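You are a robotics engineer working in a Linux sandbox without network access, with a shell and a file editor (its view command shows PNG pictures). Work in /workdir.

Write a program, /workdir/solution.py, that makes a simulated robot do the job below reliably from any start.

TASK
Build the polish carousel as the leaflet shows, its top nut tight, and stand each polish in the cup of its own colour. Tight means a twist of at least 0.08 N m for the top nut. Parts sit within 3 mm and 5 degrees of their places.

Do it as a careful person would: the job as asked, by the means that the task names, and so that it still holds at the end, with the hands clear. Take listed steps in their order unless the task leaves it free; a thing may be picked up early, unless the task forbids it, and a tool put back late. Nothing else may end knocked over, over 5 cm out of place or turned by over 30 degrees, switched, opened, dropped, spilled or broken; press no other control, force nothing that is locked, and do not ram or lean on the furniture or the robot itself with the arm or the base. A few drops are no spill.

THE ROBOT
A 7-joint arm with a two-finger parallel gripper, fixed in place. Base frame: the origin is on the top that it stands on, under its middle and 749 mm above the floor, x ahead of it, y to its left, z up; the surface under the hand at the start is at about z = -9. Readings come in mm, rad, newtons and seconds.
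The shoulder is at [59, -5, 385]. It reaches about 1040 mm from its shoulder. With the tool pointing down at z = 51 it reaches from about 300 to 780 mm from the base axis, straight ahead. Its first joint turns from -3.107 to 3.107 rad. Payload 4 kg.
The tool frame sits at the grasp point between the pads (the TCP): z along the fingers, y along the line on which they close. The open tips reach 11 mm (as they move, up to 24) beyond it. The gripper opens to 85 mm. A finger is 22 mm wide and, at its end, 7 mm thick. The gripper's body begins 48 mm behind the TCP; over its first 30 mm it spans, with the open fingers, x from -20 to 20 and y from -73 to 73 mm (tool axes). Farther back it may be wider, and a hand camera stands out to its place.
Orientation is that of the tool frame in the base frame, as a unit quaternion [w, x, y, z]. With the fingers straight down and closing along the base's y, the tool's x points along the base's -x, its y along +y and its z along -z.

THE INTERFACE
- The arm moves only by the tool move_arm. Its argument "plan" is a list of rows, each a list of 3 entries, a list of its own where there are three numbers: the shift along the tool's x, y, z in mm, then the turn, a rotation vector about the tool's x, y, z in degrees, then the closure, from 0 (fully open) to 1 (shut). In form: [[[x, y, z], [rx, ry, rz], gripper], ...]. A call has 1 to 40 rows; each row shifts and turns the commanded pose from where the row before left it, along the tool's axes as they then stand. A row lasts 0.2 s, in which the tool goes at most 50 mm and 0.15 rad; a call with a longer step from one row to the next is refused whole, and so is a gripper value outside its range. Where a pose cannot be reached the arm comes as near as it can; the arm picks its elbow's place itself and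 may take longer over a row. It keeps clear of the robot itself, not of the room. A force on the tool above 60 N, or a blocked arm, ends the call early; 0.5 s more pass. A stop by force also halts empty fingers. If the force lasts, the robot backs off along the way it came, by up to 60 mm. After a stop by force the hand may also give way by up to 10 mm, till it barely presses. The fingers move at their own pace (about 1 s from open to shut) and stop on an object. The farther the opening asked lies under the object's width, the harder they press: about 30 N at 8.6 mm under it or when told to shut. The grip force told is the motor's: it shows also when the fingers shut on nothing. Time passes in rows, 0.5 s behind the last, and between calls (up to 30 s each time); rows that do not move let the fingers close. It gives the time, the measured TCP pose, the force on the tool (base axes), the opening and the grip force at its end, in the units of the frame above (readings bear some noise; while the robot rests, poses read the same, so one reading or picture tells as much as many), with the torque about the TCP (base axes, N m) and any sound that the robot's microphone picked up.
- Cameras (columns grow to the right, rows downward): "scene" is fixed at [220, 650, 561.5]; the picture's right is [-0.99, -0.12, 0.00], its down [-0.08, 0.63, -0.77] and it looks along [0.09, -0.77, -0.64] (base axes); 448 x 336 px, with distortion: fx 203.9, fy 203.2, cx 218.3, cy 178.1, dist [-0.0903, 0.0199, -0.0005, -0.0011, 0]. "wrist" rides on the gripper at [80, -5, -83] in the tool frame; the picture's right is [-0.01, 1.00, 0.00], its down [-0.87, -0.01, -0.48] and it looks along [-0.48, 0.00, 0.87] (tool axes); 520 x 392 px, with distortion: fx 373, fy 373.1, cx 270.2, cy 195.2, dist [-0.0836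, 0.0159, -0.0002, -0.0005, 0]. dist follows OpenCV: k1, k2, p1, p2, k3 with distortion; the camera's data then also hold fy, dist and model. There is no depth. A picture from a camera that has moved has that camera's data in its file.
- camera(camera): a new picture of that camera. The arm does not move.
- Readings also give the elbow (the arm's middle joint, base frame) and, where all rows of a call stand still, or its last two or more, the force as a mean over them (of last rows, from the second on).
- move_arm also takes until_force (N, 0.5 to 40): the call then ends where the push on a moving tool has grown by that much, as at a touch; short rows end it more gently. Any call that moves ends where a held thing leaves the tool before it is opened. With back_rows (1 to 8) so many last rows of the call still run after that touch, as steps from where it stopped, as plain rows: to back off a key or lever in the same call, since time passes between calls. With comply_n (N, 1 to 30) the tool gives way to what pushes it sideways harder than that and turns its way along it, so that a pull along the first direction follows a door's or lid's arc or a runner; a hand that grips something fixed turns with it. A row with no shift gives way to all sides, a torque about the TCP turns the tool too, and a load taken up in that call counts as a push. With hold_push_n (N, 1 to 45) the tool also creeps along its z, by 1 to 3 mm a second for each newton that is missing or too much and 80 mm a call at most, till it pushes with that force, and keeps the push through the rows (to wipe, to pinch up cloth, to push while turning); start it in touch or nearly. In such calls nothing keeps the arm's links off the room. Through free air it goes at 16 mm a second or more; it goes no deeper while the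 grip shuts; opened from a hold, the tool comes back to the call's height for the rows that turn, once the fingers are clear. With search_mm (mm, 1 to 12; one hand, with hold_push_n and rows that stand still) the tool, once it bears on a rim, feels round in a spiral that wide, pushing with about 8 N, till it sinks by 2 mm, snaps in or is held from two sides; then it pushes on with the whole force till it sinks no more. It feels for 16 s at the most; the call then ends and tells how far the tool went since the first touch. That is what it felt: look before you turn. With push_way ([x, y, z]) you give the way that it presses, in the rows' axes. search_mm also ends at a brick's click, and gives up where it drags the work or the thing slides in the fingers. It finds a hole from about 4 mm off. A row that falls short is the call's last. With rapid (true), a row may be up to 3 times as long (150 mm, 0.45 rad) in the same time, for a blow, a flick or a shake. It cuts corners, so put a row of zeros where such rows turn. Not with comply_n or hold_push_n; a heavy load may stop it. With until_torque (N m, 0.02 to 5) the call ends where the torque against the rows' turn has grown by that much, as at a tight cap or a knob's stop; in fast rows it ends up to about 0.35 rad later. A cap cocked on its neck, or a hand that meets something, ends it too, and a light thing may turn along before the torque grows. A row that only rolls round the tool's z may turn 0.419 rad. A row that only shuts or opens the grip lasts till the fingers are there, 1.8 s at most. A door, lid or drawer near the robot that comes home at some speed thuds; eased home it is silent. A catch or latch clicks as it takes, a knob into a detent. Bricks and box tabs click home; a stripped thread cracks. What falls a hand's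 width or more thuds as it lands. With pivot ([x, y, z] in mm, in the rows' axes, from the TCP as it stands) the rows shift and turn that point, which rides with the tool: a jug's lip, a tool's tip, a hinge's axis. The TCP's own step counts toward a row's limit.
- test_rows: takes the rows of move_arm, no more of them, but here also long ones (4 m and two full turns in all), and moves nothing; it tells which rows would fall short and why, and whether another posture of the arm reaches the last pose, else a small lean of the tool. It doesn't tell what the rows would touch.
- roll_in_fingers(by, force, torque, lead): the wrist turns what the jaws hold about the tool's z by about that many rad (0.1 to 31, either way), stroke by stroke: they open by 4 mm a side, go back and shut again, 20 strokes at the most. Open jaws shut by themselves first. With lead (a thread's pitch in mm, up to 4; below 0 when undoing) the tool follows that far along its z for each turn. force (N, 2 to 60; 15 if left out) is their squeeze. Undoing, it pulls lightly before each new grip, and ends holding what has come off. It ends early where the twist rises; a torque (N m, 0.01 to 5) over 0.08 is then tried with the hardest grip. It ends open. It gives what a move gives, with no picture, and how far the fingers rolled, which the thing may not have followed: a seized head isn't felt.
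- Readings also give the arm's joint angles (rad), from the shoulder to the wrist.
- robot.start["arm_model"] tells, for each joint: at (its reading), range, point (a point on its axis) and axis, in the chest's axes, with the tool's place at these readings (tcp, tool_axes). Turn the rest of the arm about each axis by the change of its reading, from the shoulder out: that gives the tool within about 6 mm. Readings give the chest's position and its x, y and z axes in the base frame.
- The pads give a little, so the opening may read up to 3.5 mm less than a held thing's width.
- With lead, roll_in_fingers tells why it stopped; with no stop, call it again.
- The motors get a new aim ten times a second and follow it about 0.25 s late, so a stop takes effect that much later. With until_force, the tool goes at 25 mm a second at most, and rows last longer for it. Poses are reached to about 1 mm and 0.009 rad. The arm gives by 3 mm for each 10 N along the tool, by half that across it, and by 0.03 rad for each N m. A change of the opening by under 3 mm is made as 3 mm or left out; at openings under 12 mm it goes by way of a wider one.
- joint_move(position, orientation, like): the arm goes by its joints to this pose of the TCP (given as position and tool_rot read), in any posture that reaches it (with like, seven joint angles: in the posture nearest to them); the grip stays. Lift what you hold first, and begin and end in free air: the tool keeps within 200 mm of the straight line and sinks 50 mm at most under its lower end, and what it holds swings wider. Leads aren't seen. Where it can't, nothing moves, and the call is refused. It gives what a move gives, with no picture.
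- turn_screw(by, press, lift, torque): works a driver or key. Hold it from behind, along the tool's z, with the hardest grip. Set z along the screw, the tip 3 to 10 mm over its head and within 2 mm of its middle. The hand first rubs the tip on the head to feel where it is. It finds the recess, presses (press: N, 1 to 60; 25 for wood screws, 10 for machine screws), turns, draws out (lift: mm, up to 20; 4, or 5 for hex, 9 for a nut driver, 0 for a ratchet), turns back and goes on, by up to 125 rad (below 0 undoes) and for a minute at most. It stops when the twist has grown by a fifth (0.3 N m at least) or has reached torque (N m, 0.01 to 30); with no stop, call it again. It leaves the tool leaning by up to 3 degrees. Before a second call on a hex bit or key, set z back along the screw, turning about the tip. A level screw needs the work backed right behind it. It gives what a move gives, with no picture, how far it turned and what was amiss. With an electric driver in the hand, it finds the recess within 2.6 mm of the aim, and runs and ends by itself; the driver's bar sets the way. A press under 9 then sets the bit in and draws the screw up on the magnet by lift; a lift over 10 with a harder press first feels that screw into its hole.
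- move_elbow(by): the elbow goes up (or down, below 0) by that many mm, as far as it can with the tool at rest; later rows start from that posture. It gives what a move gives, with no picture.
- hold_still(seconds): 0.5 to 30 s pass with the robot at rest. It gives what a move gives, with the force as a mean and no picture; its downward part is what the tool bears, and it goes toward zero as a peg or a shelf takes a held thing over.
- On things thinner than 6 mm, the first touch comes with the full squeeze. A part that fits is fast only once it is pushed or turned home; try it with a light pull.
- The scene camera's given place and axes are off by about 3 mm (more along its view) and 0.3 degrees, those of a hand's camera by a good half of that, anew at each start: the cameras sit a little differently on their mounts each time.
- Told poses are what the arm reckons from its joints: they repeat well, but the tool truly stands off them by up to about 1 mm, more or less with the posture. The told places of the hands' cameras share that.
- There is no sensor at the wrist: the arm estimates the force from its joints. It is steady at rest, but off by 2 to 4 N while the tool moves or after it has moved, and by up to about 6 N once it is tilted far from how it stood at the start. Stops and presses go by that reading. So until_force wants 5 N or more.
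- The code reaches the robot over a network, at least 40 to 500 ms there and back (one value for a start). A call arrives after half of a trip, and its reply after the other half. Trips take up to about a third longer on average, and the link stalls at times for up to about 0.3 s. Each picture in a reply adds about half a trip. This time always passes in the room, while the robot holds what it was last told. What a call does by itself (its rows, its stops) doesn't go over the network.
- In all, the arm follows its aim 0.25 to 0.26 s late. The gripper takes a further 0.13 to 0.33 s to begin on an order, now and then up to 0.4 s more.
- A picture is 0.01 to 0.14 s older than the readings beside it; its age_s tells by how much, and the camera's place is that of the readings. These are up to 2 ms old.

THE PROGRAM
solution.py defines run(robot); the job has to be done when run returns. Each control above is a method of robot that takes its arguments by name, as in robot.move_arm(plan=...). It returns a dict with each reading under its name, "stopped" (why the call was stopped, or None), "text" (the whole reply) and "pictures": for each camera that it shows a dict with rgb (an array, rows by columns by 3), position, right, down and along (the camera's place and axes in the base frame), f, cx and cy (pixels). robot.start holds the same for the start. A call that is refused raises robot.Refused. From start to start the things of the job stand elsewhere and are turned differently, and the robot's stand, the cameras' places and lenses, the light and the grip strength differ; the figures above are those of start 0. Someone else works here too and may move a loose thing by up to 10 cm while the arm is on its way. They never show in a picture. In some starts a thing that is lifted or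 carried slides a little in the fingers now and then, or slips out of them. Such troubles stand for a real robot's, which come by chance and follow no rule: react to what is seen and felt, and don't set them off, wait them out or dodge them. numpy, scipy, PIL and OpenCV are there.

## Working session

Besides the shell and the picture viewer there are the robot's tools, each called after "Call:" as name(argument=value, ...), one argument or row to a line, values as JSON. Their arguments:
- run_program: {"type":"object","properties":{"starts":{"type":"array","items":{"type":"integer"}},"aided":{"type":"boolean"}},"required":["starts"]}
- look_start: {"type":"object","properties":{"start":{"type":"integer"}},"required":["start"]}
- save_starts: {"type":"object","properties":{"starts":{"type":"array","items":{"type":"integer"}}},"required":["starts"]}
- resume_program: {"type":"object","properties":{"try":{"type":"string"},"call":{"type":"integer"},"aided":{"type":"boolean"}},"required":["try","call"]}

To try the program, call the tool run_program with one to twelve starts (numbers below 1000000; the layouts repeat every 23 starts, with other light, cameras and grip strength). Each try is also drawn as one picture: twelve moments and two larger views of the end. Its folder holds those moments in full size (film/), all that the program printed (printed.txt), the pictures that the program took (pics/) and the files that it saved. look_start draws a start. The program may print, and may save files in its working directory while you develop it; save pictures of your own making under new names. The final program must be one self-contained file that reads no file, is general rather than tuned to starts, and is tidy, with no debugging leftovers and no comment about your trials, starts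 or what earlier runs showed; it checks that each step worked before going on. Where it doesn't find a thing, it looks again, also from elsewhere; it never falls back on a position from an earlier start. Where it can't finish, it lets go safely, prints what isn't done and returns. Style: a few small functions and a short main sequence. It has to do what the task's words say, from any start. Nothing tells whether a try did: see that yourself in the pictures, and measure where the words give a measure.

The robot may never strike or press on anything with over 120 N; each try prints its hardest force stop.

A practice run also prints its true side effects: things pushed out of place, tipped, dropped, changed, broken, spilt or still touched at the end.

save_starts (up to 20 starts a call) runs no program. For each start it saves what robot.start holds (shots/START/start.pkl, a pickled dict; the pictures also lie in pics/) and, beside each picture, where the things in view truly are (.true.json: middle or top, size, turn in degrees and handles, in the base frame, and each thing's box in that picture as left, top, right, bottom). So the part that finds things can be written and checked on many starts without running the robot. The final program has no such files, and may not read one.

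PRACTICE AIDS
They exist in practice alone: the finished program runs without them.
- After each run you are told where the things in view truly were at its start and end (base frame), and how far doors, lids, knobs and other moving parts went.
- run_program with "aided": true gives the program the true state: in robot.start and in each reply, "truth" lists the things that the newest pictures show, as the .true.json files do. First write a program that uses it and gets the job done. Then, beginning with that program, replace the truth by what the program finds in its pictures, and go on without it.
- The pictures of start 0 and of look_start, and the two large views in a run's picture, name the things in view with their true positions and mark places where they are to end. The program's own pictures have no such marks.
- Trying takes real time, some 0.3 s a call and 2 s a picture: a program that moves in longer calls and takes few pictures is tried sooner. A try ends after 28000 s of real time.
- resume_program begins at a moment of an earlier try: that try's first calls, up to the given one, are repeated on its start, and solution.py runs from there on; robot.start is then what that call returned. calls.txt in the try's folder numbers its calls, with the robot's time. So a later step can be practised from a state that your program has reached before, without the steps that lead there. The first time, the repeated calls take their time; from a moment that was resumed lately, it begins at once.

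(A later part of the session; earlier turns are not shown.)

```bash
cd /workdir && wc -l src/*.py && cat src/10_head.py src/20_vision.py
```

```text
   78 src/10_head.py
  305 src/20_vision.py
  163 src/30_arm.py
  136 src/40_bench.py
  109 src/45_find.py
  216 src/50_steps.py
   95 src/60_main.py
 1102 total
"""Builds the polish carousel and stands each polish in the cup of its colour (mm, rad, N)."""
from contextlib import suppress
from copy import copy
from dataclasses import dataclass, replace

import cv2
import numpy as np
from scipy.ndimage import map_coordinates
from scipy.optimize import linear_sum_assignment
from scipy.spatial.transform import Rotation

UP = np.array([0., 0., 1.])
ALL, NEAR, FAR = 0, 1, -1
STANDING, UPRIGHT = (3, 3, 0, 0, 0, .05), (3, 3, 3, 0, 0, .05)
YAWS = np.radians(np.arange(0, 360, 5))
SIDES = (0., 0., 1.1, -1.1, 0.)


@dataclass(frozen=True)
class Shape:
    """A round part.

    bulk: (radius, top) of the cylinders that hold it; rims: (radius, height, side that shows);
    walls: (r0, h0, r1, h1); bands: (radius, height) of the rims that show when it lies;
    width: where it is taken; tips: the height of the finger tips there;
    leans: of the hand that takes it, in degrees, the best first; cups: their colours, counter-clockwise;
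    least: the score that tells it from other things on the board.
    """
    name: str
    bulk: tuple
    rims: tuple
    walls: tuple = ()
    bands: tuple = ()
    width: float = 0.
    tips: float = 0.
    leans: tuple = (0, 10, 20, 30)
    cups: tuple = ()
    cup_circle: float = 0.
    least: float = .33

    @property
    def radius(self):
        return self.bulk[0][0]

    @property
    def height(self):
        return self.bulk[-1][1]

    @property
    def opening(self):
        return self.width + 14


HUB = ((14.6, 25.5, ALL), (5.5, 24.4, ALL))
CUP = Shape('cup', ((16.7, 15),), ((16.7, 14.6, FAR), (16.6, 4.3, NEAR), (13.6, 13, NEAR), (13.7, 4.3, FAR)))
FOOT = Shape('foot', ((70, 16), (5, 124)), ((69.7, 9.2, ALL), (3.1, 124, ALL)), ((4.8, 20, 4.8, 110),))
BEARING = Shape('bearing', ((21, 9),), ((20.9, 8.2, FAR), (20.6, 0, NEAR), (5.6, 7.5, NEAR)), width=42, tips=1.5)
LARGE = Shape('large tier', ((96, 15), (15, 26)), ((96, 3.6, ALL),) + HUB, width=30, tips=8, leans=(27,),
              cups=('red', 'pink', 'purple', 'blue', 'teal', 'green', 'yellow', 'orange'), cup_circle=77)
SLEEVE = Shape('sleeve', ((12, 34),), ((11.9, 33.3, ALL), (11.6, .3, NEAR), (5.6, 33.2, ALL)), ((11.9, 0, 11.9, 34),),
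               ((11.9, 0), (11.9, 34)), width=24, tips=12, least=.47)
SMALL = Shape('small tier', ((58, 15), (15, 26)), ((58, 3.6, ALL),) + HUB, width=30, tips=16.5,
              cups=('white', 'gold', 'brown', 'black', 'grey'), cup_circle=40)
NUT = Shape('top nut', ((13.5, 22),), ((12, 22, ALL), (13.3, 0, NEAR)), ((13.3, 0, 13.3, 20),),
            ((13.3, 0), (12.5, 22)), width=27, tips=4, leans=(0,), least=.47)
BOTTLE = Shape('polish', ((13, 8), (13, 35), (8.2, 52), (8, 71)), ((6.8, 71, ALL), (12.7, 1, NEAR), (12.7, 30, FAR)),
               ((12.85, 2, 12.85, 29), (8.1, 38, 7.4, 70)), ((12.6, .4), (13, 14.8), (13, 22.5), (8.2, 36), (7, 71)),
               width=16, tips=43, leans=(0, 10, -10, 20, 30, 40))
CAP = replace(BOTTLE, rims=BOTTLE.rims[:1], walls=BOTTLE.walls[1:])
UPTURNED_NUT = replace(NUT, rims=((13.4, 22, ALL), (12.5, 0, NEAR), (4.5, 22, ALL)), leans=(64, 55, 72, 45))
STACK = (BEARING, LARGE, SLEEVE, SMALL, NUT)
POLISHES = SMALL.cups + LARGE.cups
SHAPES = {shape.name: shape for shape in STACK} | dict.fromkeys(POLISHES, BOTTLE)
PAINT = dict(red=(90, 40, 42), pink=(115, 72, 85), purple=(58, 44, 74), blue=(44, 55, 88), teal=(36, 74, 74),
             green=(48, 82, 52), yellow=(108, 94, 36), orange=(108, 70, 44), white=(112, 110, 106),
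             gold=(74, 62, 38), brown=(58, 45, 42), black=(39, 39, 40), grey=(64, 64, 63))
BOARD_HALF, BOARD_THICKNESS = np.array([388., 158.]), 12.
CUP_FLOOR, PITCH, TORQUE = 4.5, 1.25, .16


def unit(v):
    return v / np.maximum(np.linalg.norm(v, axis=-1, keepdims=True), 1e-9)


def heading(angle):
    return np.stack([np.cos(angle), np.sin(angle), np.zeros_like(angle)], -1)


def turned(vector):
    return Rotation.from_rotvec(vector).as_matrix()


@dataclass(eq=False)
class Thing:
    """A part at a pose: the middle of its underside, and its axes as columns."""
    shape: Shape
    foot: np.ndarray
    axes: np.ndarray
    score: float = 0.

    @property
    def top(self):
        return self.foot + self.shape.height * self.axes[:, 2]

    @property
    def middle(self):
        return (self.foot + self.top) / 2

    @property
    def lies(self):
        return abs(self.axes[2, 2]) < .5

    @property
    def upturned(self):
        return self.axes[2, 2] < -.5

    def ring(self, radius, height, count=24):
        angles = np.linspace(0, 2 * np.pi, count, endpoint=False)
        return self.foot + (radius * heading(angles) + height * UP) @ self.axes.T

    def cup_feet(self):
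        return self.ring(self.shape.cup_circle, 0, len(self.shape.cups))

    def out_of(self, place, axes):
        """The thing in the base frame, if it is given in the frame of a tool at that pose."""
        return replace(self, foot=place + axes @ self.foot, axes=axes @ self.axes)

    def into(self, place, axes):
        return self.out_of(-place @ axes, axes.T)


def standing(shape, place, yaw=0.):
    return Thing(shape, place, turned(yaw * UP))


def lying(shape, place, yaw):
    """A thing on its side, with its middle over a place and its top toward yaw."""
    foot = place + shape.radius * UP - shape.height / 2 * heading(yaw)
    return Thing(shape, foot, turned(yaw * UP) @ turned([0, np.pi / 2, 0]))


class View:
    """A picture with its camera's geometry."""

    def __init__(self, picture):
        self.place = np.array(picture['position'], float)
        self.axes = np.array([picture['right'], picture['down'], picture['along']], float).T
        self.focal = np.array([picture['f'], picture.get('fy', picture['f'])])
        self.centre = np.array([picture['cx'], picture['cy']])
        self.dist = np.array(picture.get('dist', np.zeros(5)), float)
        self.rgb = cv2.GaussianBlur(np.asarray(picture['rgb'], np.float32), (0, 0), .7)
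        self.tone = np.log(self.rgb + 25)
        self.free = np.zeros(self.rgb.shape[:2], np.uint8)
        self.free[3:-3, 3:-3] = 1
        soft = cv2.GaussianBlur(self.tone, (0, 0), .8)
        slope = (cv2.Sobel(soft, -1, 1, 0) + 1j * cv2.Sobel(soft, -1, 0, 1)) / 8
        self.edges = (slope ** 2).sum(-1) / ((abs(slope) ** 2).sum(-1) + .05 ** 2)

    def project(self, points):
        local = (points - self.place) @ self.axes
        x, y = np.moveaxis(local[..., :2] / np.maximum(local[..., 2:], 1), -1, 0)
        k1, k2, p1, p2, k3 = self.dist
        r2 = np.minimum(x * x + y * y, 3.5)
        scale = 1 + r2 * (k1 + r2 * (k2 + r2 * k3)) + 2 * (p1 * y + p2 * x) * (r2 < 3.5)
        return np.stack([x * scale + p2 * r2, y * scale + p1 * r2], -1) * self.focal + self.centre

    def nearest(self, pixels):
        """Index of the nearest pixels; those outside land on the border, which is never free."""
        index = np.clip(np.rint(pixels), 0, np.array(self.free.shape[::-1]) - 1).astype(int)
        return index[..., 1], index[..., 0]

    def colours(self, points):
        """The colours at those of the points that are in view."""
        index = self.nearest(self.project(points))
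        return self.rgb[index][self.free[index] > 0]

    def hull(self, points):
        return cv2.convexHull(np.rint(self.project(np.vstack(points))).astype(np.int32))

    def behind(self, things):
        """The view without what those things hide."""
        view = copy(self)
        view.free = self.free.copy()
        for thing in things:
            bottoms = [0] + [top for _, top in thing.shape.bulk]
            for bottom, (radius, top) in zip(bottoms, thing.shape.bulk):
                cv2.fillConvexPoly(view.free, self.hull([thing.ring(radius + 1.5, h) for h in (bottom, top)]), 0)
        return view


def outline(shape, feet, axis, view, spacing):
    """Edge points of a shape at each foot: points, pixels, normals in the picture, lengths in view."""
    feet = np.atleast_2d(feet)[:, None]
    to_camera = view.place - feet
    to_camera = to_camera - (to_camera @ axis)[..., None] * axis + 1e-6
    away = np.linalg.norm(to_camera, axis=-1, keepdims=True)
    front = to_camera / away
    side = np.cross(axis, front)
    points, steps = [], []
    for radius, height, shown in shape.rims if axis[2] > .5 else [(*band, NEAR) for band in shape.bands]:
        count = int(np.clip(2 * np.pi * radius / spacing, 12, 240 / spacing))
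        angle = np.arange(count)[:, None] * 2 * np.pi / count
        visible = shown * (away * np.cos(angle) - radius) >= 0
        points.append(feet + height * axis + radius * (np.cos(angle) * front + np.sin(angle) * side))
        steps.append((np.cos(angle) * side - np.sin(angle) * front) * visible * 2 * np.pi * radius / count)
    for r0, h0, r1, h1 in shape.walls:
        count = max(3, int((h1 - h0) / spacing / 2))
        share = (np.arange(count)[:, None] + .5) / count
        cosine = np.minimum(r0 / away, 1)
        for sign in (-1, 1):
            out = cosine * front + sign * np.sqrt(1 - cosine ** 2) * side
            points.append(feet + (h0 + share * (h1 - h0)) * axis + (r0 + share * (r1 - r0)) * out)
            steps.append(np.ones((count, 1)) * (cosine < 1) * axis * (h1 - h0) / count)
    points, steps = np.concatenate(points, 1), np.concatenate(steps, 1)
    pixels = view.project(points)
    along = (view.project(points + .01 * steps) - pixels) * 100
    return points, pixels, unit(along)[..., ::-1] * [1, -1], np.linalg.norm(along, axis=-1)


def match(views, guess):
    """How well the pictures' edges follow a thing at each of many feet, from about 0 to 1."""
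    total, seen = np.zeros((2, len(guess.foot)))
    for view in views:
        near = (abs(view.project(guess.foot) - view.centre) < view.centre + 20).all(1)
        _, pixels, normals, lengths = outline(guess.shape, guess.foot[near], guess.axes[:, 2], view, 4.)
        index = view.nearest(pixels)
        agreement = (view.edges[index] * (normals[..., 0] - 1j * normals[..., 1]) ** 2).real
        weights = lengths * view.free[index] / lengths.sum(1, keepdims=True).clip(1e-9)
        total[near] += (agreement * weights).sum(1)
        seen[near] += weights.sum(1)
    return total / np.maximum(seen, .6)


def edge_offsets(view, thing, reach):
    """For the thing's outline: points, normals, pixels to the nearest edge, weights, share found."""
    pieces = [outline(thing.shape, thing.foot, thing.axes[:, 2], view, 1.5)]
    if thing.shape.cups:
        pieces.append(outline(CUP, thing.cup_feet(), thing.axes[:, 2], view, 2.5))
    keep = [(piece[3] > .2) & (view.free[view.nearest(piece[1])] > 0) for piece in pieces]
    points, pixels, normals, lengths = (np.concatenate([p[i][k] for p, k in zip(pieces, keep)]) for i in range(4))
    offsets = np.arange(-reach - 1, reach + 1.1, .5)
    probes = pixels[:, None] + offsets[:, None] * normals[:, None]
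    profile = np.stack([map_coordinates(view.rgb[..., c], [probes[..., 1], probes[..., 0]], order=1, mode='nearest')
                        for c in range(3)], -1)
    slope = np.linalg.norm((profile[:, 2:] - profile[:, :-2]) / (profile.mean(1, keepdims=True) + 25), axis=-1)
    left, middle, right = slope[:, :-2], slope[:, 1:-1], slope[:, 2:]
    peaks = offsets[2:-2] + .25 * (right - left) / np.maximum(2 * middle - left - right, 1e-6)
    strength = middle * (middle >= left) * (middle > right)
    edge = np.arange(len(points)), (strength * np.exp(-(offsets[2:-2] / reach) ** 2)).argmax(1)
    trust = strength[edge] ** 2 / (strength[edge] ** 2 + .06 ** 2)
    return points, normals, np.clip(peaks[edge], -reach, reach), trust, np.minimum(lengths, 3)


def evidence(view, thing, reach):
    """Normal equations for the shift and turn that put a thing on the edges, and the share of edge found."""
    points, normals, offsets, trust, lengths = edge_offsets(view, thing, reach)
    motions = [np.broadcast_to(e, points.shape) for e in np.eye(3)]
    motions += [np.cross(e, points - thing.foot) for e in np.eye(3)]
    jacobian = ((view.project(points + 1e-4 * np.array(motions)) - view.project(points)) * normals).sum(-1) * 1e4
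    weights = trust * lengths / (1 + (2 * offsets / reach) ** 2) ** 2
    return (jacobian * weights) @ jacobian.T, jacobian @ (weights * offsets), weights.sum(), lengths.sum()


def nudged(thing, motion):
    return replace(thing, foot=thing.foot + motion[:3], axes=turned(motion[3:]) @ thing.axes)


def fit(views, thing, freedom=STANDING):
    """Moves a thing onto the pictures' edges. freedom: the expected error of its shift and turn."""
    basis, moved = np.diag(freedom), np.zeros(6)
    widest = np.clip(4 * views[0].focal[0] / np.linalg.norm(views[0].place - thing.foot), 4, 8)
    for reach in np.append(np.round(2 * np.geomspace(widest, 2, 6)) / 2, (2, 2)):
        matrix, pull, found, length = map(sum, zip(*(evidence(view, thing, reach) for view in views)))
        step = np.linalg.solve(basis.T @ matrix @ basis + np.eye(6), basis.T @ pull - moved)
        thing, moved = replace(nudged(thing, basis @ step), score=found / max(length, 40)), moved + step
    return thing


def refit(views, thing, freedom=STANDING):
    """The best of the fits that begin round about a thing's place."""
    feet = grid(thing.foot, 4, 4).reshape(-1, 3)
    guesses = [replace(thing, foot=foot) for foot in feet]
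    if thing.shape.cups:
        guesses += [replace(thing, axes=turned(arc / thing.shape.cup_circle * UP) @ thing.axes) for arc in range(-20, 21, 5)]
    return max((fit(views, guess, freedom) for guess in guesses), key=lambda seen: seen.score)


def camera_error(views, tier):
    """Shift and turn of the wrist camera (tool axes) that make views from all round agree on a tier."""
    spread = np.array([5, 5, .2, 1e-3, 1e-3, .1, 1.5, 1.5, 2, .002, .002, .002])
    arm_noise = np.diag([.2, .2, .5, .01, .01, .002]) ** 2
    matrix, pull = np.diag(spread ** -2.), np.zeros(12)
    for view in views:
        seen = refit([view], tier, UPRIGHT)
        motion = np.append(seen.foot - tier.foot, Rotation.from_matrix(seen.axes @ tier.axes.T).as_rotvec())
        weight = np.linalg.inv(np.linalg.inv(evidence(view, seen, 2)[0] + 1e-3 * np.eye(6)) * 20 + arm_noise)
        lever = np.cross(view.tool.T, tier.foot - view.place).T
        effect = np.hstack([np.eye(6), -np.block([[view.tool, lever], [np.zeros((3, 3)), view.tool]])])
        matrix, pull = matrix + effect.T @ weight @ effect, pull + effect.T @ weight @ motion
    return np.linalg.solve(matrix, pull)[6:]


def grid(centre, half, step, axes=np.eye(3)):
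    """Points about a centre, out to half (x, y) along the axes."""
    x, y = np.meshgrid(*(np.arange(-(h // step), h // step + 1) * step for h in np.broadcast_to(half, 2)))
    return centre + x[..., None] * axes[:, 0] + y[..., None] * axes[:, 1]


def colour_gaps(seen, paints, brightness):
    """How far each colour seen is from each paint; brightness counts by that share. A full set shows its cast."""
    gaps = np.log(np.array(seen) + 5)[:, None] - np.log(np.array(paints) + 5)
    if len(seen) == len(paints) and np.isfinite(gaps).any():
        gaps -= np.nanmean(gaps, (0, 1))
    return np.nan_to_num(np.linalg.norm(gaps - (1 - brightness) * gaps.mean(-1, keepdims=True), axis=-1) ** 2)


def spun(views, tier):
    """The tier turned so that its model's cups lie on the cups of their colours in the pictures."""
    count = len(tier.shape.cups)
    angles = np.arange(count * 45) * 2 * np.pi / (count * 45)
    scores = match(views, standing(CUP, tier.foot + tier.shape.cup_circle * heading(angles)))
    angles = angles[scores.reshape(count, -1).sum(0).argmax()::45]
    colours = []
    for foot in tier.foot + tier.shape.cup_circle * heading(angles):
        pixels = np.vstack([view.colours(standing(CUP, foot).ring(15.2, 10)) for view in views])
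        colours.append(np.percentile(pixels, 35, 0) if len(pixels) > 8 else np.full(3, np.nan))
    gaps = colour_gaps(colours, [PAINT[name] for name in tier.shape.cups], .4)
    return replace(tier, axes=turned(angles[np.argmin([np.roll(gaps, -i, 0).trace() for i in range(count)])] * UP))


def polish_colour(views, bottle, bottles):
    """The colour of a bottle's shoulder, where no cap hides it."""
    pixels = []
    for view in views:
        mask = cv2.fillConvexPoly(np.zeros_like(view.free), view.hull([bottle.ring(11.5, 23), bottle.ring(11.5, 30)]), 1)
        for other in bottles:
            cv2.fillConvexPoly(mask, view.hull([other.ring(9, 37), other.ring(9, 71)]), 0)
        pixels.append(view.rgb[mask & view.free > 0])
    return np.median(np.vstack(pixels), 0)


def apart(things):
    """The things, the plainest first, without those that claim the place of a plainer one."""
    kept = []
    for thing in sorted(things, key=lambda thing: -thing.score):
        if all(np.linalg.norm((thing.middle - other.middle)[:2]) > 23 for other in kept):
            kept.append(thing)
    return kept


def search(views, shape, places, most=3, posed=standing):
    """The things of a shape that the pictures show standing or lying on a grid of places, the plainest first.

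    A lying thing has to show edges both along and across it, which the straight edges of the board don't.
    """
    places, yaws, parts = places.reshape(-1, 3), YAWS[:1], [shape]
    if posed is lying:
        yaws, parts = YAWS[::2], [replace(shape, walls=()), replace(shape, bands=())]
    scores = np.hstack([np.min([[match(views, posed(part, some, yaw)) for yaw in yaws] for part in parts], 0)
                        for some in np.array_split(places, 20)])
    found = []
    while len(found) < most and scores.max(initial=0) > .1:
        i, j = np.unravel_index(scores.argmax(), scores.shape)
        scores[np.ix_(np.cos(yaws - yaws[i]) > .7, np.linalg.norm(places - places[j], axis=1) < 12)] = 0
        thing = posed(shape, places[j], yaws[i])
        found.append(fit(views, spun(views, thing) if shape.cups else thing))
    return apart(thing for thing in found if thing.score > shape.least)


def find_board(view):
    """The blue board: its middle and its axes, with y to the back, which is the robot's side."""
    step, options = 8., []
    length, width = (2 * BOARD_HALF / step).astype(int) | 1
    tint = view.tone[..., 1:].mean(-1) - view.tone[..., 0]
    blue = np.clip(tint - np.median(tint), -.15, .25) * view.free
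    for yaw in np.radians(np.arange(0, 180, 1.5)):
        points = grid(np.zeros(3), 1100, step, turned(yaw * UP))
        plan = blue[view.nearest(view.project(points))]
        inner, outer = (cv2.boxFilter(plan, -1, (length + more, width + more), normalize=False) for more in (0, 8))
        score = inner - 1.5 * (outer - inner)
        options.append((score.max(), points.reshape(-1, 3)[score.argmax()].copy(), turned(yaw * UP)))
    _, middle, axes = max(options, key=lambda option: option[0])
    return middle, axes if middle @ axes[:, 1] < 0 else axes * [-1, -1, 1]
```

```bash
cd /workdir && cat src/30_arm.py src/40_bench.py
```

```text
class Trouble(Exception):
    """A step did not work."""


class Refusal(Trouble):
    """The robot would not do a move."""


def wrapped(angle):
    return (angle + np.pi) % (2 * np.pi) - np.pi


def bearing_of(vector):
    return np.arctan2(vector[1], vector[0])


def tool_axes(yaw, lean=0.):
    """The tool pointing down with its camera toward yaw, the fingers leaning that way by lean."""
    return turned(yaw * UP) @ np.diag([1., -1., -1.]) @ turned([0, lean, 0])


def straightened(axes, most=0.):
    """The tool's axes with no more than that lean."""
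    return tool_axes(bearing_of(np.cross(UP, axes[:, 1])), np.clip(np.arcsin(axes[2, 0]), -most, most))


def tip_reach(opening):
    """How far the finger tips reach beyond the TCP; they swing on links of 57 mm."""
    return np.sqrt(57.15 ** 2 - (opening / 2 - 4.9) ** 2) - 33


def finger_blocks(opening):
    """Each finger as a chain of cross-sections (four corners each) in the tool frame, from the tip back."""
    inner, tip = opening / 2, tip_reach(opening)
    sections = [(11, inner, inner + 7, tip), (11, inner, inner + 11, tip - 22), (13, inner, inner + 17, tip - 38),
                (19, inner, inner + 31, tip - 48), (20, 15, 73, -55)]
    return [np.array([[[sx * x, sign * y, z] for sx in (-1, 1) for y in (y0, y1)] for x, y0, y1, z in sections])
            for sign in (-1, 1)]


def hand_spheres(opening):
    """The hand as spheres (x, y, z, radius) in the tool frame: fingers, body, wrist and both cameras."""
    share = np.linspace(0, 1, 4)
    corners = np.array([[a * b, a * (1 - b), (1 - a) * b, (1 - a) * (1 - b)] for a in share for b in share[::3]])
    skin = [corners @ (a + s * (b - a)) for finger in finger_blocks(opening) for a, b in zip(finger, finger[1:])
            for s in share]
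    palm = [(x, y, z, 0) for x in (-20, 0, 20) for y in range(-30, 31, 10) for z in (-48, -63, -78)]
    back = [(0, 0, -115, 42), (0, 0, -170, 50), (0, 0, -240, 50), (0, 0, -310, 65),
            (84, 0, -93, 30), (55, 0, -125, 22), (55, -25, -170, 28), (55, 25, -170, 28)]
    return np.vstack([np.pad(np.vstack(skin), ((0, 0), (0, 1))), palm, back])


class Arm:
    """Moves the tool and takes pictures. place and axes are as read; aim is what the arm was last told."""

    def __init__(self, robot):
        self.robot, self.closure = robot, 0.
        self.camera_error = np.zeros(6)
        model = robot.start['arm_model']
        joints = np.array(model['point'] + [model['tcp']]) + robot.start['chest position']
        self.shoulder = np.append(joints[0, :2], joints[1, 2])
        self.links = np.linalg.norm(np.diff(joints[1::2], axis=0), axis=1)
        self.read(robot.start)
        camera = View(robot.start['pictures']['wrist'])
        self.eye, self.gaze = (camera.place - self.place) @ self.axes, unit(camera.axes @ [0, -.1, 1]) @ self.axes

    def read(self, reply, aim=None):
        self.place, self.opening = np.array(reply['position']), reply['opening']
        self.axes = Rotation.from_quat(np.roll(reply['tool_rot'], -1)).as_matrix()
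        self.force = np.array(reply['wrist_force'])
        if aim is None or reply['stopped'] or np.linalg.norm(aim[0] - self.place) > 40:
            aim = self.place, self.axes
        self.aim = aim
        return reply['stopped']

    def call(self, control, aim=None, **arguments):
        """Runs a control of the robot; tells why it was stopped, if it was."""
        try:
            return self.read(control(**arguments), aim)
        except self.robot.Refused as refusal:
            raise Refusal(f'the robot refused: {refusal}') from refusal

    def posture(self, place, axes):
        """Joint angles for a pose, with the elbow upright."""
        upper, fore, hand = self.links
        wrist = place - hand * axes[:, 2] - self.shoulder
        bend = np.arccos(np.clip((wrist @ wrist - upper ** 2 - fore ** 2) / (2 * upper * fore), -1, 1))
        lift = np.arccos(unit(wrist)[2]) - np.arctan2(fore * np.sin(bend), upper + fore * np.cos(bend))
        local = (turned(bearing_of(wrist) * UP) @ turned([0, lift + bend, 0])).T @ axes * [-1, -1, 1]
        twist = np.arctan(local[1, 2] / (local[0, 2] + 1e-9))
        nod = np.arctan2(local[:, 2] @ heading(twist), local[2, 2])
        roll = bearing_of((turned(twist * UP) @ turned([0, nod, 0])).T @ local[:, 0])
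        return np.array([bearing_of(wrist), lift, 0, bend, -twist, nod, -roll])

    def strain(self, place, axes):
        """How awkward a pose is: under 1 is easy, 10 or more is out of reach."""
        posture = self.posture(place, axes)
        bend, twist, nod, roll = abs(posture[3:])
        if not .35 < bend < 2.5 or nod > 1.9 or roll > 2.85:
            return 20.
        return (4 * max(.8 - bend, bend - 2.3, 0) + 2 * max(roll - 2.4, 0) + .1 * roll
                + 3 * max(.5 - nod, 0) * np.sin(twist) + 3 * max(-posture[5], 0))

    def move(self, place, axes=None, step=45., **stops):
        """Goes straight to a pose; tells why it was stopped, if it was."""
        start, start_axes = self.aim
        axes = start_axes if axes is None else axes
        turn = Rotation.from_matrix(start_axes.T @ axes).as_rotvec()
        count = int(max(np.linalg.norm(place - start) / step, np.linalg.norm(turn) / .14)) + 1
        poses = [(start + (place - start) * i / count, start_axes @ turned(turn * i / count)) for i in range(count + 1)]
        rows = [[((place - start) @ now / count).tolist(), np.degrees(turn / count).tolist(), self.closure]
                for _, now in poses[:-1]]
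        for first in range(0, count, 40):
            last = min(first + 40, count)
            if stopped := self.call(self.robot.move_arm, poses[last], plan=rows[first:last], **stops):
                return stopped
        return None

    def go(self, place, axes=None, **options):
        """Goes straight to a pose through what should be free air."""
        if stopped := self.move(place, axes, **options):
            raise Trouble(stopped)

    def lean_to(self, axes):
        if np.linalg.norm(axes - self.aim[1]) > .1:
            self.go(self.aim[0], axes)

    def swing(self, place, axes):
        """Goes through free air to a pose, in the posture with the elbow upright."""
        orientation = np.roll(Rotation.from_matrix(axes).as_quat(), 1)
        if stopped := self.call(self.robot.joint_move, position=place.tolist(), orientation=orientation.tolist(),
                                like=self.posture(place, axes).tolist()):
            raise Trouble(stopped)

    def feel_around(self):
        """Presses lightly down and feels for a hole."""
        rows = [[[0, 0, 0], [0, 0, 0], self.closure]] * 5
        self.call(self.robot.move_arm, plan=rows, hold_push_n=10, search_mm=4, push_way=(-UP @ self.axes).tolist())

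    def screw(self, angle):
        return self.call(self.robot.roll_in_fingers, by=angle, force=20, torque=TORQUE, lead=PITCH)

    def grip(self, opening):
        self.closure = float(np.clip(1 - opening / 85, 0, 1))
        self.call(self.robot.move_arm, self.aim, plan=[[[0, 0, 0], [0, 0, 0], self.closure]])

    def holds(self, width):
        return -6 < self.opening - width < 5

    def look(self):
        """A picture of the wrist camera, with the fingers masked out."""
        view = View(self.robot.camera(camera='wrist')['pictures']['wrist'])
        view.place = view.place + self.axes @ self.camera_error[:3]
        view.axes = turned(self.axes @ self.camera_error[3:]) @ view.axes
        view.tool = self.axes
        for finger in finger_blocks(self.opening):
            for block in zip(finger, finger[1:]):
                hull = view.hull(self.place + np.array(block) @ self.axes.T)
                cv2.fillConvexPoly(view.free, hull, 0)
                cv2.polylines(view.free, [hull], True, 0, 9)
        return view


def tier_of(name):
    return SMALL if name in SMALL.cups else LARGE


class Bench:
    """The board with what is known to be on it, and the arm's ways among those things."""

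    def __init__(self, arm):
        self.arm, self.middle, self.axes = arm, np.zeros(3), np.eye(3)
        self.loose, self.built, self.held = {}, {}, None
        self.paint, self.views, self.troubles = PAINT, [], 0

    @property
    def front(self):
        return bearing_of(-self.axes[:, 1])

    @property
    def post(self):
        return self.built[FOOT.name].foot

    def lacking(self, names):
        return [name for name in names if name not in self.built]

    def outward(self, place):
        return bearing_of(place - self.arm.shoulder)

    def seat(self, name):
        """Where the foot of a thing is to end."""
        if name in POLISHES:
            return self.built[tier_of(name).name].cup_feet()[tier_of(name).cups.index(name)] + CUP_FLOOR * UP
        below = STACK[:STACK.index(SHAPES[name])]
        return self.post + (FOOT.bulk[0][1] + sum(shape.height for shape in below)) * UP

    def mouth(self, name):
        """Where the way into a thing's seat begins: the rim of its cup, or the tip of the post."""
        return self.seat(name) + (CUP.height - CUP_FLOOR) * UP if name in POLISHES else self.built[FOOT.name].top

    def cylinders(self, skip=()):
        """Radius and middle of the top of upright cylinders that hold the things."""
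        return [(radius, thing.foot + top * thing.axes[:, 2] + radius * np.linalg.norm(thing.axes[:2, 2]) * UP)
                for name, thing in {**self.loose, **self.built}.items() if name not in skip
                for radius, top in thing.shape.bulk]

    def effort(self, place, axes, spheres, cylinders):
        """How awkward and how tight a pose is: 10 or more will not do."""
        strain = self.arm.strain(place, axes) + self.arm.strain(self.above(place), axes)
        if strain >= 10:
            return strain
        centres = place + spheres[:, :3] @ axes.T
        _, back, height = ((centres - self.middle) @ self.axes).T
        leaflet = np.maximum((195 + .58 * height - back) * .86, height - 270)
        gaps = [leaflet, np.where(spheres[:, 3] > 0, height - 10, np.inf)]
        gaps += [np.maximum(np.hypot(*(centres - top).T[:2]) - radius, centres[:, 2] - top[2])
                 for radius, top in cylinders]
        gap = (np.min(gaps, 0) - spheres[:, 3]).min()
        return strain + 10 * (max(12 - gap, 0) / 12) ** 2

    def efforts(self, poses, opening, skip=()):
        spheres, cylinders = hand_spheres(opening), self.cylinders(skip)
        return np.array([self.effort(*pose, spheres, cylinders) for pose in poses])

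    def above(self, place):
        """Over a place, at a height where the hand and what it holds clear everything."""
        highest = max([top[2] for _, top in self.cylinders()] + [self.middle[2] + FOOT.height])
        hanging = 30 if self.held is None else np.linalg.norm(self.held.foot)
        return np.append(place[:2], max(place[2], highest + hanging + 45))

    def rise(self):
        place = self.above(self.arm.aim[0])
        if place[2] > self.arm.place[2] + 5:
            self.arm.go(place)

    def swing_over(self, place, axes, lean):
        self.arm.lean_to(straightened(self.arm.aim[1], lean))
        self.arm.swing(self.above(place), straightened(axes, lean))
        self.arm.lean_to(axes)

    def travel(self, place, axes):
        """Goes over everything to a pose. The hand leans little on the way, since a level hand swings low."""
        self.rise()
        try:
            self.swing_over(place, axes, .55)
        except Refusal:
            self.swing_over(place, axes, 0.)
        self.arm.go(place, axes)

    def look_at(self, target, distance, yaw=None, lean=0.):
        """A picture of a place from about that distance and side; from another side if troubles repeat."""
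        yaw = (self.front if yaw is None else yaw) + SIDES[self.troubles]
        changes = [(turn, tilt) for turn in wrapped(YAWS[::3]) for tilt in np.radians([-10, 0, 10, 20, 30, 40])]
        all_axes = [tool_axes(yaw + turn, tilt) for turn, tilt in changes]
        poses = [(target - axes @ (self.arm.eye + distance * self.arm.gaze), axes) for axes in all_axes]
        efforts = self.efforts(poses, self.arm.opening)
        if efforts.min() >= 10:
            raise Trouble('there is no way to look at the place')
        choice = np.argmin(efforts + 100 * (efforts >= 10) + abs(np.array(changes) - [0, lean]) @ [1, 4])
        self.travel(*poses[choice])
        return self.arm.look()

    def feel_top(self, top):
        """The height of what stands at about that place, by a touch with the shut fingers."""
        self.rise()
        self.arm.grip(0)
        place = top + tip_reach(0) * UP
        self.travel(place + 12 * UP, tool_axes(self.outward(top)))
        touched = self.arm.move(place - 10 * UP, step=.8, until_force=7)
        height = self.arm.place[2] - tip_reach(0)
        self.rise()
        self.arm.grip(85)
        if not touched:
            raise Trouble('the fingers felt nothing there')
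        return height

    def unhidden(self, views, thing):
        """The views without what the rest of the carousel hides of a thing."""
        others = [other for other in self.built.values() if other.shape is not FOOT]
        return [view.behind([other for other in others if np.linalg.norm(other.top - view.place)
                             < np.linalg.norm(thing.top - view.place) - 8]) for view in views]

    def room(self, places):
        """How far each place is from the things that are known."""
        return np.min([np.hypot(*(places - top).T[:2]) - radius for radius, top in self.cylinders()], 0)

    def free_places(self, shape, margin=0):
        """Where else a thing could be: on the board, or within a margin on the table before and behind it."""
        places = grid(self.middle, BOARD_HALF + [0, margin], 2.5, self.axes).reshape(-1, 3)
        places[abs((places - self.middle) @ self.axes[:, 1]) > BOARD_HALF[1] + 15, 2] -= BOARD_THICKNESS
        return places[self.room(places) > shape.radius - 4]

    def spare_place(self, shape):
        """A place on the board with room all round it, well within reach."""
        places = grid(self.middle, BOARD_HALF - max(shape.radius, 50), 5, self.axes).reshape(-1, 3)
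        room = np.clip(self.room(places) - shape.radius, 1e-3, 130)
        return places[np.argmax(np.log(room) - abs(np.hypot(*(places - self.arm.shoulder).T[:2]) - 480) / 200)]
```

```bash
cd /workdir && cat src/45_find.py src/50_steps.py
```

```text
def find_one(views, shape, places):
    found = search(views, shape, places)
    if not found:
        raise Trouble(f'the {shape.name} is not in sight')
    return found[0]


def find_bench(bench):
    """Finds the board, and the foot on it; a touch on the post gives their height."""
    arm = bench.arm
    arm.go(np.append(arm.place[:2], 330))
    if bench.troubles:
        aside = (-1) ** bench.troubles * .4 * bench.troubles
        arm.swing(400 * heading(aside) + 400 * UP, tool_axes(aside))
    bench.middle, bench.axes = find_board(View(arm.robot.camera(camera='scene')['pictures']['scene']))
    arm.go(bench.middle + 330 * UP)
    views = [bench.look_at(bench.middle, 340)]
    foot = refit(views, find_one(views, FOOT, grid(bench.middle + 7 * UP, 130, 2)), UPRIGHT)
    bench.middle[2] = foot.foot[2] = bench.feel_top(foot.top) - FOOT.height
    bench.built[FOOT.name] = foot


def calibrate(bench):
    """Learns how the wrist camera truly sits, from views all round the large tier."""
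    side = bench.middle - 240 * bench.axes[:, 0]
    views = [bench.look_at(side, 400)]
    if bench.troubles:
        views.append(bench.look_at(2 * bench.middle - side, 400))
    tier = find_one(views, LARGE, bench.free_places(LARGE))
    for turn, distance, lean in ((-2, 230, 0), (0, 230, .45), (2, 230, 0)):
        views.append(bench.look_at(tier.foot, distance, bench.outward(tier.foot) + turn, lean))
        if refit(views[-1:], tier, UPRIGHT).score < LARGE.least:
            raise Trouble('the large tier is not where it was')
    bench.arm.camera_error = camera_error(views, tier)


def in_seat(bench, views, name):
    """Tells whether the views show a thing in its seat, and notes it."""
    shape, seat = SHAPES[name], bench.seat(name)
    guess = standing(CAP if shape is BOTTLE else shape, seat)
    views = bench.unhidden(views, guess)
    seen = refit(views, spun(views, guess) if shape.cups else guess)
    bench.built.pop(name, None)
    if seen.score > .36 and np.linalg.norm(seen.foot - seat) < (6 if shape is BOTTLE else 3):
        bench.built[name] = Thing(shape, seat, seen.axes)
    return name in bench.built


def inspect(bench):
    """Looks all round the carousel: where it stands, how its tiers are turned and which cups are filled."""
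    bench.rise()
    bench.arm.grip(85)
    views = [bench.look_at(bench.post + 50 * UP, 290, bench.outward(bench.post) + turn, .15) for turn in (-2, 0, 2)]
    base = bench.built.get(LARGE.name, bench.built[FOOT.name])
    shift = find_one(bench.unhidden(views, base), base.shape, grid(base.foot, 110, 2.5)).foot - base.foot
    bench.built = {name: replace(thing, foot=thing.foot + shift) for name, thing in bench.built.items()}
    for name, tier in bench.built.items():
        if tier.shape.cups:
            higher = [thing for thing in bench.built.values() if thing.foot[2] > tier.top[2] - 1]
            bench.built[name] = refit(bench.unhidden(views, tier), spun([view.behind(higher) for view in views], tier))
    if NUT.name in bench.built:
        for name in POLISHES:
            if name not in bench.loose:
                in_seat(bench, views, name)


def name_polishes(bench, bottles, before):
    """Tells which bottle is which by their colours, and by where they stood before."""
    names, colours = bench.lacking(POLISHES), [polish_colour(bench.views, bottle, bottles) for bottle in bottles]
    gaps = colour_gaps(colours, [bench.paint[name] for name in names], .5)
    gaps -= [[.05 * (name in before and np.linalg.norm(before[name].foot - bottle.foot) < 8) for name in names]
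             for bottle in bottles]
    index = {names[j]: i for i, j in zip(*linear_sum_assignment(gaps))}
    bench.loose.update({name: bottles[i] for name, i in index.items()})
    if len(index) == len(POLISHES):
        bench.paint = {name: colours[i] for name, i in index.items()}


def survey(bench):
    """Finds the things that stand loose on the board."""
    spots = ((-290, -20), (-150, -20), (0, 0), (180, -70), (180, 50), (300, 50), (300, -70))
    views = [bench.look_at(bench.middle + bench.axes @ [x, y, 0], 350).behind(bench.built.values()) for x, y in spots]
    before, bench.loose, bench.views = bench.loose, {}, views
    for name in bench.lacking([LARGE.name, SMALL.name, BEARING.name]):
        bench.loose.update(zip([name], search(views, SHAPES[name], bench.free_places(SHAPES[name]))))
    count, parts = len(bench.lacking(POLISHES)), [SHAPES[name] for name in bench.lacking([SLEEVE.name, NUT.name])]
    found = apart(search(views, BOTTLE, bench.free_places(BOTTLE), 2 * count + 4)
                  + [thing for shape in parts for thing in search(views, shape, bench.free_places(shape))[:1]])
    bench.loose.update({thing.shape.name: thing for thing in found if thing.shape in parts})
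    if bottles := [thing for thing in found if thing.shape is BOTTLE][:count]:
        name_polishes(bench, bottles, before)
    unseen = [name for name in bench.lacking(SHAPES) if name not in bench.loose]
    if unseen and bench.paint is PAINT and bench.troubles < 3:
        raise Trouble(f'not in sight: {", ".join(unseen)}')


def find_fallen(bench, shape):
    """A thing of that shape that stands on its head or lies on its side, if there is one."""
    known = [*bench.built.values(), *bench.loose.values()]
    views, places = [view.behind(known) for view in bench.views], bench.free_places(shape, 55)
    if shape is NUT and (found := search(views, UPTURNED_NUT, places)):
        return Thing(NUT, found[0].top, tool_axes(0.))
    for guess in search(views, replace(shape, least=.25), places[::2], 50, lying)[:4]:
        views = [bench.look_at(guess.middle, 220, bench.outward(guess.middle) + turn).behind(known) for turn in (-1, 1)]
        if found := search(views, replace(shape, least=.42), grid(guess.middle - shape.radius * UP, 45, 2), 8, lying):
            return found[0]
    return None


def grasp_offset(shape, lean):
    """Where a thing's foot lies in the tool frame when it is taken with that lean."""
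    slant = np.sin(lean)
    crossing = np.array([-14 * slant, 0, tip_reach(shape.width)])
    return crossing - (shape.tips + (11 - 14 * abs(slant)) * abs(slant)) * tool_axes(0., lean)[2]


def lying_grasps(thing):
    """The tool's poses for taking a fallen thing near its top, with the camera toward its top or its foot."""
    shape, along = thing.shape, thing.axes[:, 2]
    for side, lean in ((1, -.45), (-1, .8), (1, -.3), (1, 0), (-1, 0), (1, .3), (-1, .3), (-1, -.3)):
        axes = tool_axes(bearing_of(side * along), lean)
        tips = thing.foot + (shape.tips + 11 * np.cos(lean)) * along + (3 + 11 * abs(np.sin(lean)) - shape.radius) * UP
        yield [(tips - tip_reach(shape.width) * axes[:, 2], axes)]


def grasps(thing):
    """The tool's poses for taking a standing thing, in groups that hold it alike, the best group first."""
    if thing.upturned:
        thing = standing(UPTURNED_NUT, thing.top)
    for lean in np.radians(thing.shape.leans):
        all_axes = [tool_axes(yaw, lean) for yaw in YAWS]
        yield [(thing.foot - axes @ grasp_offset(thing.shape, lean), axes) for axes in all_axes]


def upright_ends(bench, shape, place):
    """The ways in which a thing may stand at a place; tiers face the front."""
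    return [standing(shape, place, bench.front + yaw) for yaw in (YAWS[:1] if shape.cups else YAWS)]


def placing(bench, name, held, ends):
    """The easiest of the tool's poses that bring a held thing to one of those ends, after its effort."""
    all_axes = [end.axes @ held.axes.T for end in ends]
    poses = [(end.foot - axes @ held.foot, axes) for end, axes in zip(ends, all_axes)]
    on_post = np.hypot(*(ends[0].foot - bench.post)[:2]) < 1
    efforts = bench.efforts(poses, held.shape.opening, [name, *bench.built] if on_post else [name])
    return efforts.min(), *poses[efforts.argmin()]


def choose_grasp(bench, name, thing, ends):
    """The tool's pose that suits best for both taking a thing and bringing it to an end, if there is one."""
    options = []
    for rank, poses in enumerate(lying_grasps(thing) if thing.lies else grasps(thing)):
        bringing = placing(bench, name, thing.into(*poses[0]), ends)[0]
        for pose, taking in zip(poses, bench.efforts(poses, thing.shape.opening, [name])):
            if thing.shape.cups:
                bringing = placing(bench, name, thing.into(*pose), ends)[0]
            if max(taking, bringing) < 10:
                options.append((taking + bringing + .4 * rank, pose))
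    return min(options, key=lambda option: option[0])[1] if options else None


def seen_again(bench, name):
    """Takes a close look at a loose thing and notes where it stands."""
    thing = refit([bench.arm.look()], bench.loose[name])
    if thing.score < .24:
        raise Trouble('it is not where it was')
    bench.loose[name] = thing
    return thing


def take(bench, name, ends):
    """Takes a loose thing so that it can be brought to one of those ends; tells whether there is such a grasp."""
    grasp = choose_grasp(bench, name, bench.loose[name], ends)
    if grasp is None:
        return False
    arm, shape, (place, axes) = bench.arm, SHAPES[name], grasp
    offset = place - bench.loose[name].foot
    if bench.loose[name].upturned:
        bench.loose[name].axes = straightened(axes)
    arm.grip(shape.opening)
    bench.travel(place + 55 * UP, axes)
    place = seen_again(bench, name).foot + offset
    arm.go(place + 35 * UP, axes)
    arm.go(place, axes, step=5, until_force=8)
    if np.linalg.norm(seen_again(bench, name).foot + offset - place) > 2:
        arm.go(bench.loose[name].foot + offset, axes)
    arm.grip(shape.width - 10)
    bench.held = bench.loose.pop(name).into(arm.place, arm.axes)
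    if not arm.holds(shape.width):
        raise Trouble('the fingers did not get it')
    return True


def carry_over(bench, name):
    """Brings the held thing over its seat, and looks how it hangs and where the seat lies."""
    arm, held = bench.arm, bench.held
    _, _, axes = placing(bench, name, held, upright_ends(bench, held.shape, bench.seat(name)))
    bench.travel(bench.mouth(name) + 25 * UP - axes @ held.foot, axes)
    view = arm.look()
    expected = held.out_of(arm.place, arm.axes)
    hanging, slid = fit([view], expected), refit([view], expected, UPRIGHT)
    if slid.score > hanging.score + .12:
        hanging = slid
    bench.held = hanging.into(arm.place, arm.axes)
    if held.shape is not LARGE:
        base = bench.built.get(tier_of(name).name, bench.built[FOOT.name])
        base = refit(bench.unhidden([view.behind([hanging])], base), base)
        if base.score < .26:
            raise Trouble(f'the {base.shape.name} is not where it was')
        bench.built[base.shape.name] = base


def push_down(arm, goal, limit):
    """Pushes down to a place in short steps, each of which undoes the arm's drift and its drag to the side."""
    resting = arm.force
    for _ in range(40):
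        force, left = arm.force - resting, arm.place[2] - goal[2]
        if left < 0 or force[2] > limit:
            break
        aside = (goal - arm.place + .5 * force) * [.8, .8, 0]
        if arm.move(arm.aim[0] + aside - min(left + 2, 4) * UP, step=4.5):
            break


def lower(bench, name):
    """Lowers the held thing into its seat; the bearing and the nut only get started on the post."""
    arm, shape, offset = bench.arm, bench.held.shape, bench.arm.aim[1] @ bench.held.foot
    seat, mouth = bench.seat(name) - offset, bench.mouth(name) - offset
    inside = mouth[2] - (2.5 if shape in (BEARING, NUT) else 6 if shape is BOTTLE else 16)
    arm.go(mouth + 10 * UP, step=8)
    for _ in range(6):
        height = arm.place[2]
        arm.move(np.append(arm.aim[0][:2], seat[2] - 4), step=3, until_force=8)
        if arm.place[2] < inside:
            break
        if arm.place[2] > height - 2:
            arm.feel_around()
    else:
        raise Trouble('it did not go in')
    if shape in (LARGE, SLEEVE, SMALL):
        push_down(arm, np.append(arm.place[:2], seat[2] + 2), 20)
    arm.go(np.append(arm.aim[0][:2], arm.place[2]))


def release(bench):
    arm, shape, bench.held = bench.arm, bench.held.shape, None
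    arm.grip(max(shape.opening, arm.opening + 8))
    arm.go(arm.aim[0] + 55 * UP, step=15)


def set_down(bench, ends):
    """Brings the held thing to one of those ends on the board."""
    _, place, axes = placing(bench, None, bench.held, ends)
    thing = bench.held.out_of(place, axes)
    bench.travel(place + 20 * UP, axes)
    bench.arm.move(place - 4 * UP, step=3, until_force=8)
    release(bench)
    return thing


def push_home(bench, shape):
    """Pushes a tight part down the post with the finger tips, one on each side of the post.

    Flat tips start it square; low down the hand leans, so that the post passes the palm.
    """
    arm, home = bench.arm, bench.seat(shape.name) + shape.height * UP
    start = bench.mouth(shape.name) + (shape.height + 2) * UP
    halfway = np.maximum(home, bench.mouth(shape.name) - 55 * UP)
    bench.travel(start + tip_reach(17) * UP, tool_axes(bench.outward(home)))
    arm.grip(17)
    for lean, corner, goal in [(0, 0, halfway)] + [(.55, -10, home)] * int(halfway[2] > home[2]):
        axes = tool_axes(bench.outward(home), lean)
        tips = axes @ [corner, 0, tip_reach(17)]
        arm.go(start - tips, axes)
        push_down(arm, goal - tips + .6 * UP, 48)
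        left = arm.place[2] + tips[2] - home[2]
        start = home + (left + 6) * UP
        arm.move(start - tips, axes, step=6)
    if left > 2:
        raise Trouble('it did not go home')


def tighten(bench):
    """Screws the nut down the post until it is tight, and feels that it is all the way down."""
    arm, seat = bench.arm, bench.seat(NUT.name)
    axes = tool_axes(bench.outward(seat))
    arm.grip(NUT.opening)
    bench.travel(seat + 6 * UP - axes @ grasp_offset(NUT, 0.), axes)
    arm.grip(NUT.width - 10)
    stops = (arm.screw(angle) for angle in (16, 12, 12, 4)) if arm.holds(NUT.width) else ()
    tight = 'torque asked' in next(filter(None, stops), '')
    if tight:
        arm.grip(NUT.width - 10)
        arm.go(arm.aim[0], arm.aim[1] @ turned(.08 * UP))
    arm.grip(NUT.opening)
    if not tight or abs(bench.feel_top(seat + NUT.height * UP) - seat[2] - NUT.height) > 2:
        raise Trouble('it is not tight on its seat')


def confirm(bench, name):
    """Makes sure that a thing sits in its seat, from other sides too if the first look leaves a doubt."""
    if in_seat(bench, [bench.arm.look()], name):
        return
    bench.rise()
    bench.arm.grip(85)
    seat = bench.seat(name)
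    side = bearing_of(seat - bench.post) if name in POLISHES else bench.outward(seat)
    if not in_seat(bench, [bench.look_at(seat, 280, side + turn) for turn in (-.7, .7)], name):
        raise Trouble('it is not in its seat')


def let_go(bench):
    """Sets down what the hand still holds, on a spare place or else right below, and takes the hand clear."""
    arm, held = bench.arm, bench.held
    if held and arm.holds(held.shape.width):
        with suppress(Trouble):
            arm.go(bench.above(arm.aim[0]), step=5, until_force=10)
            set_down(bench, upright_ends(bench, held.shape, bench.spare_place(held.shape)))
    if bench.held:
        if arm.holds(held.shape.width):
            arm.move(np.append(arm.aim[0][:2], bench.middle[2]), step=5, until_force=8)
        release(bench)
    bench.rise()
```

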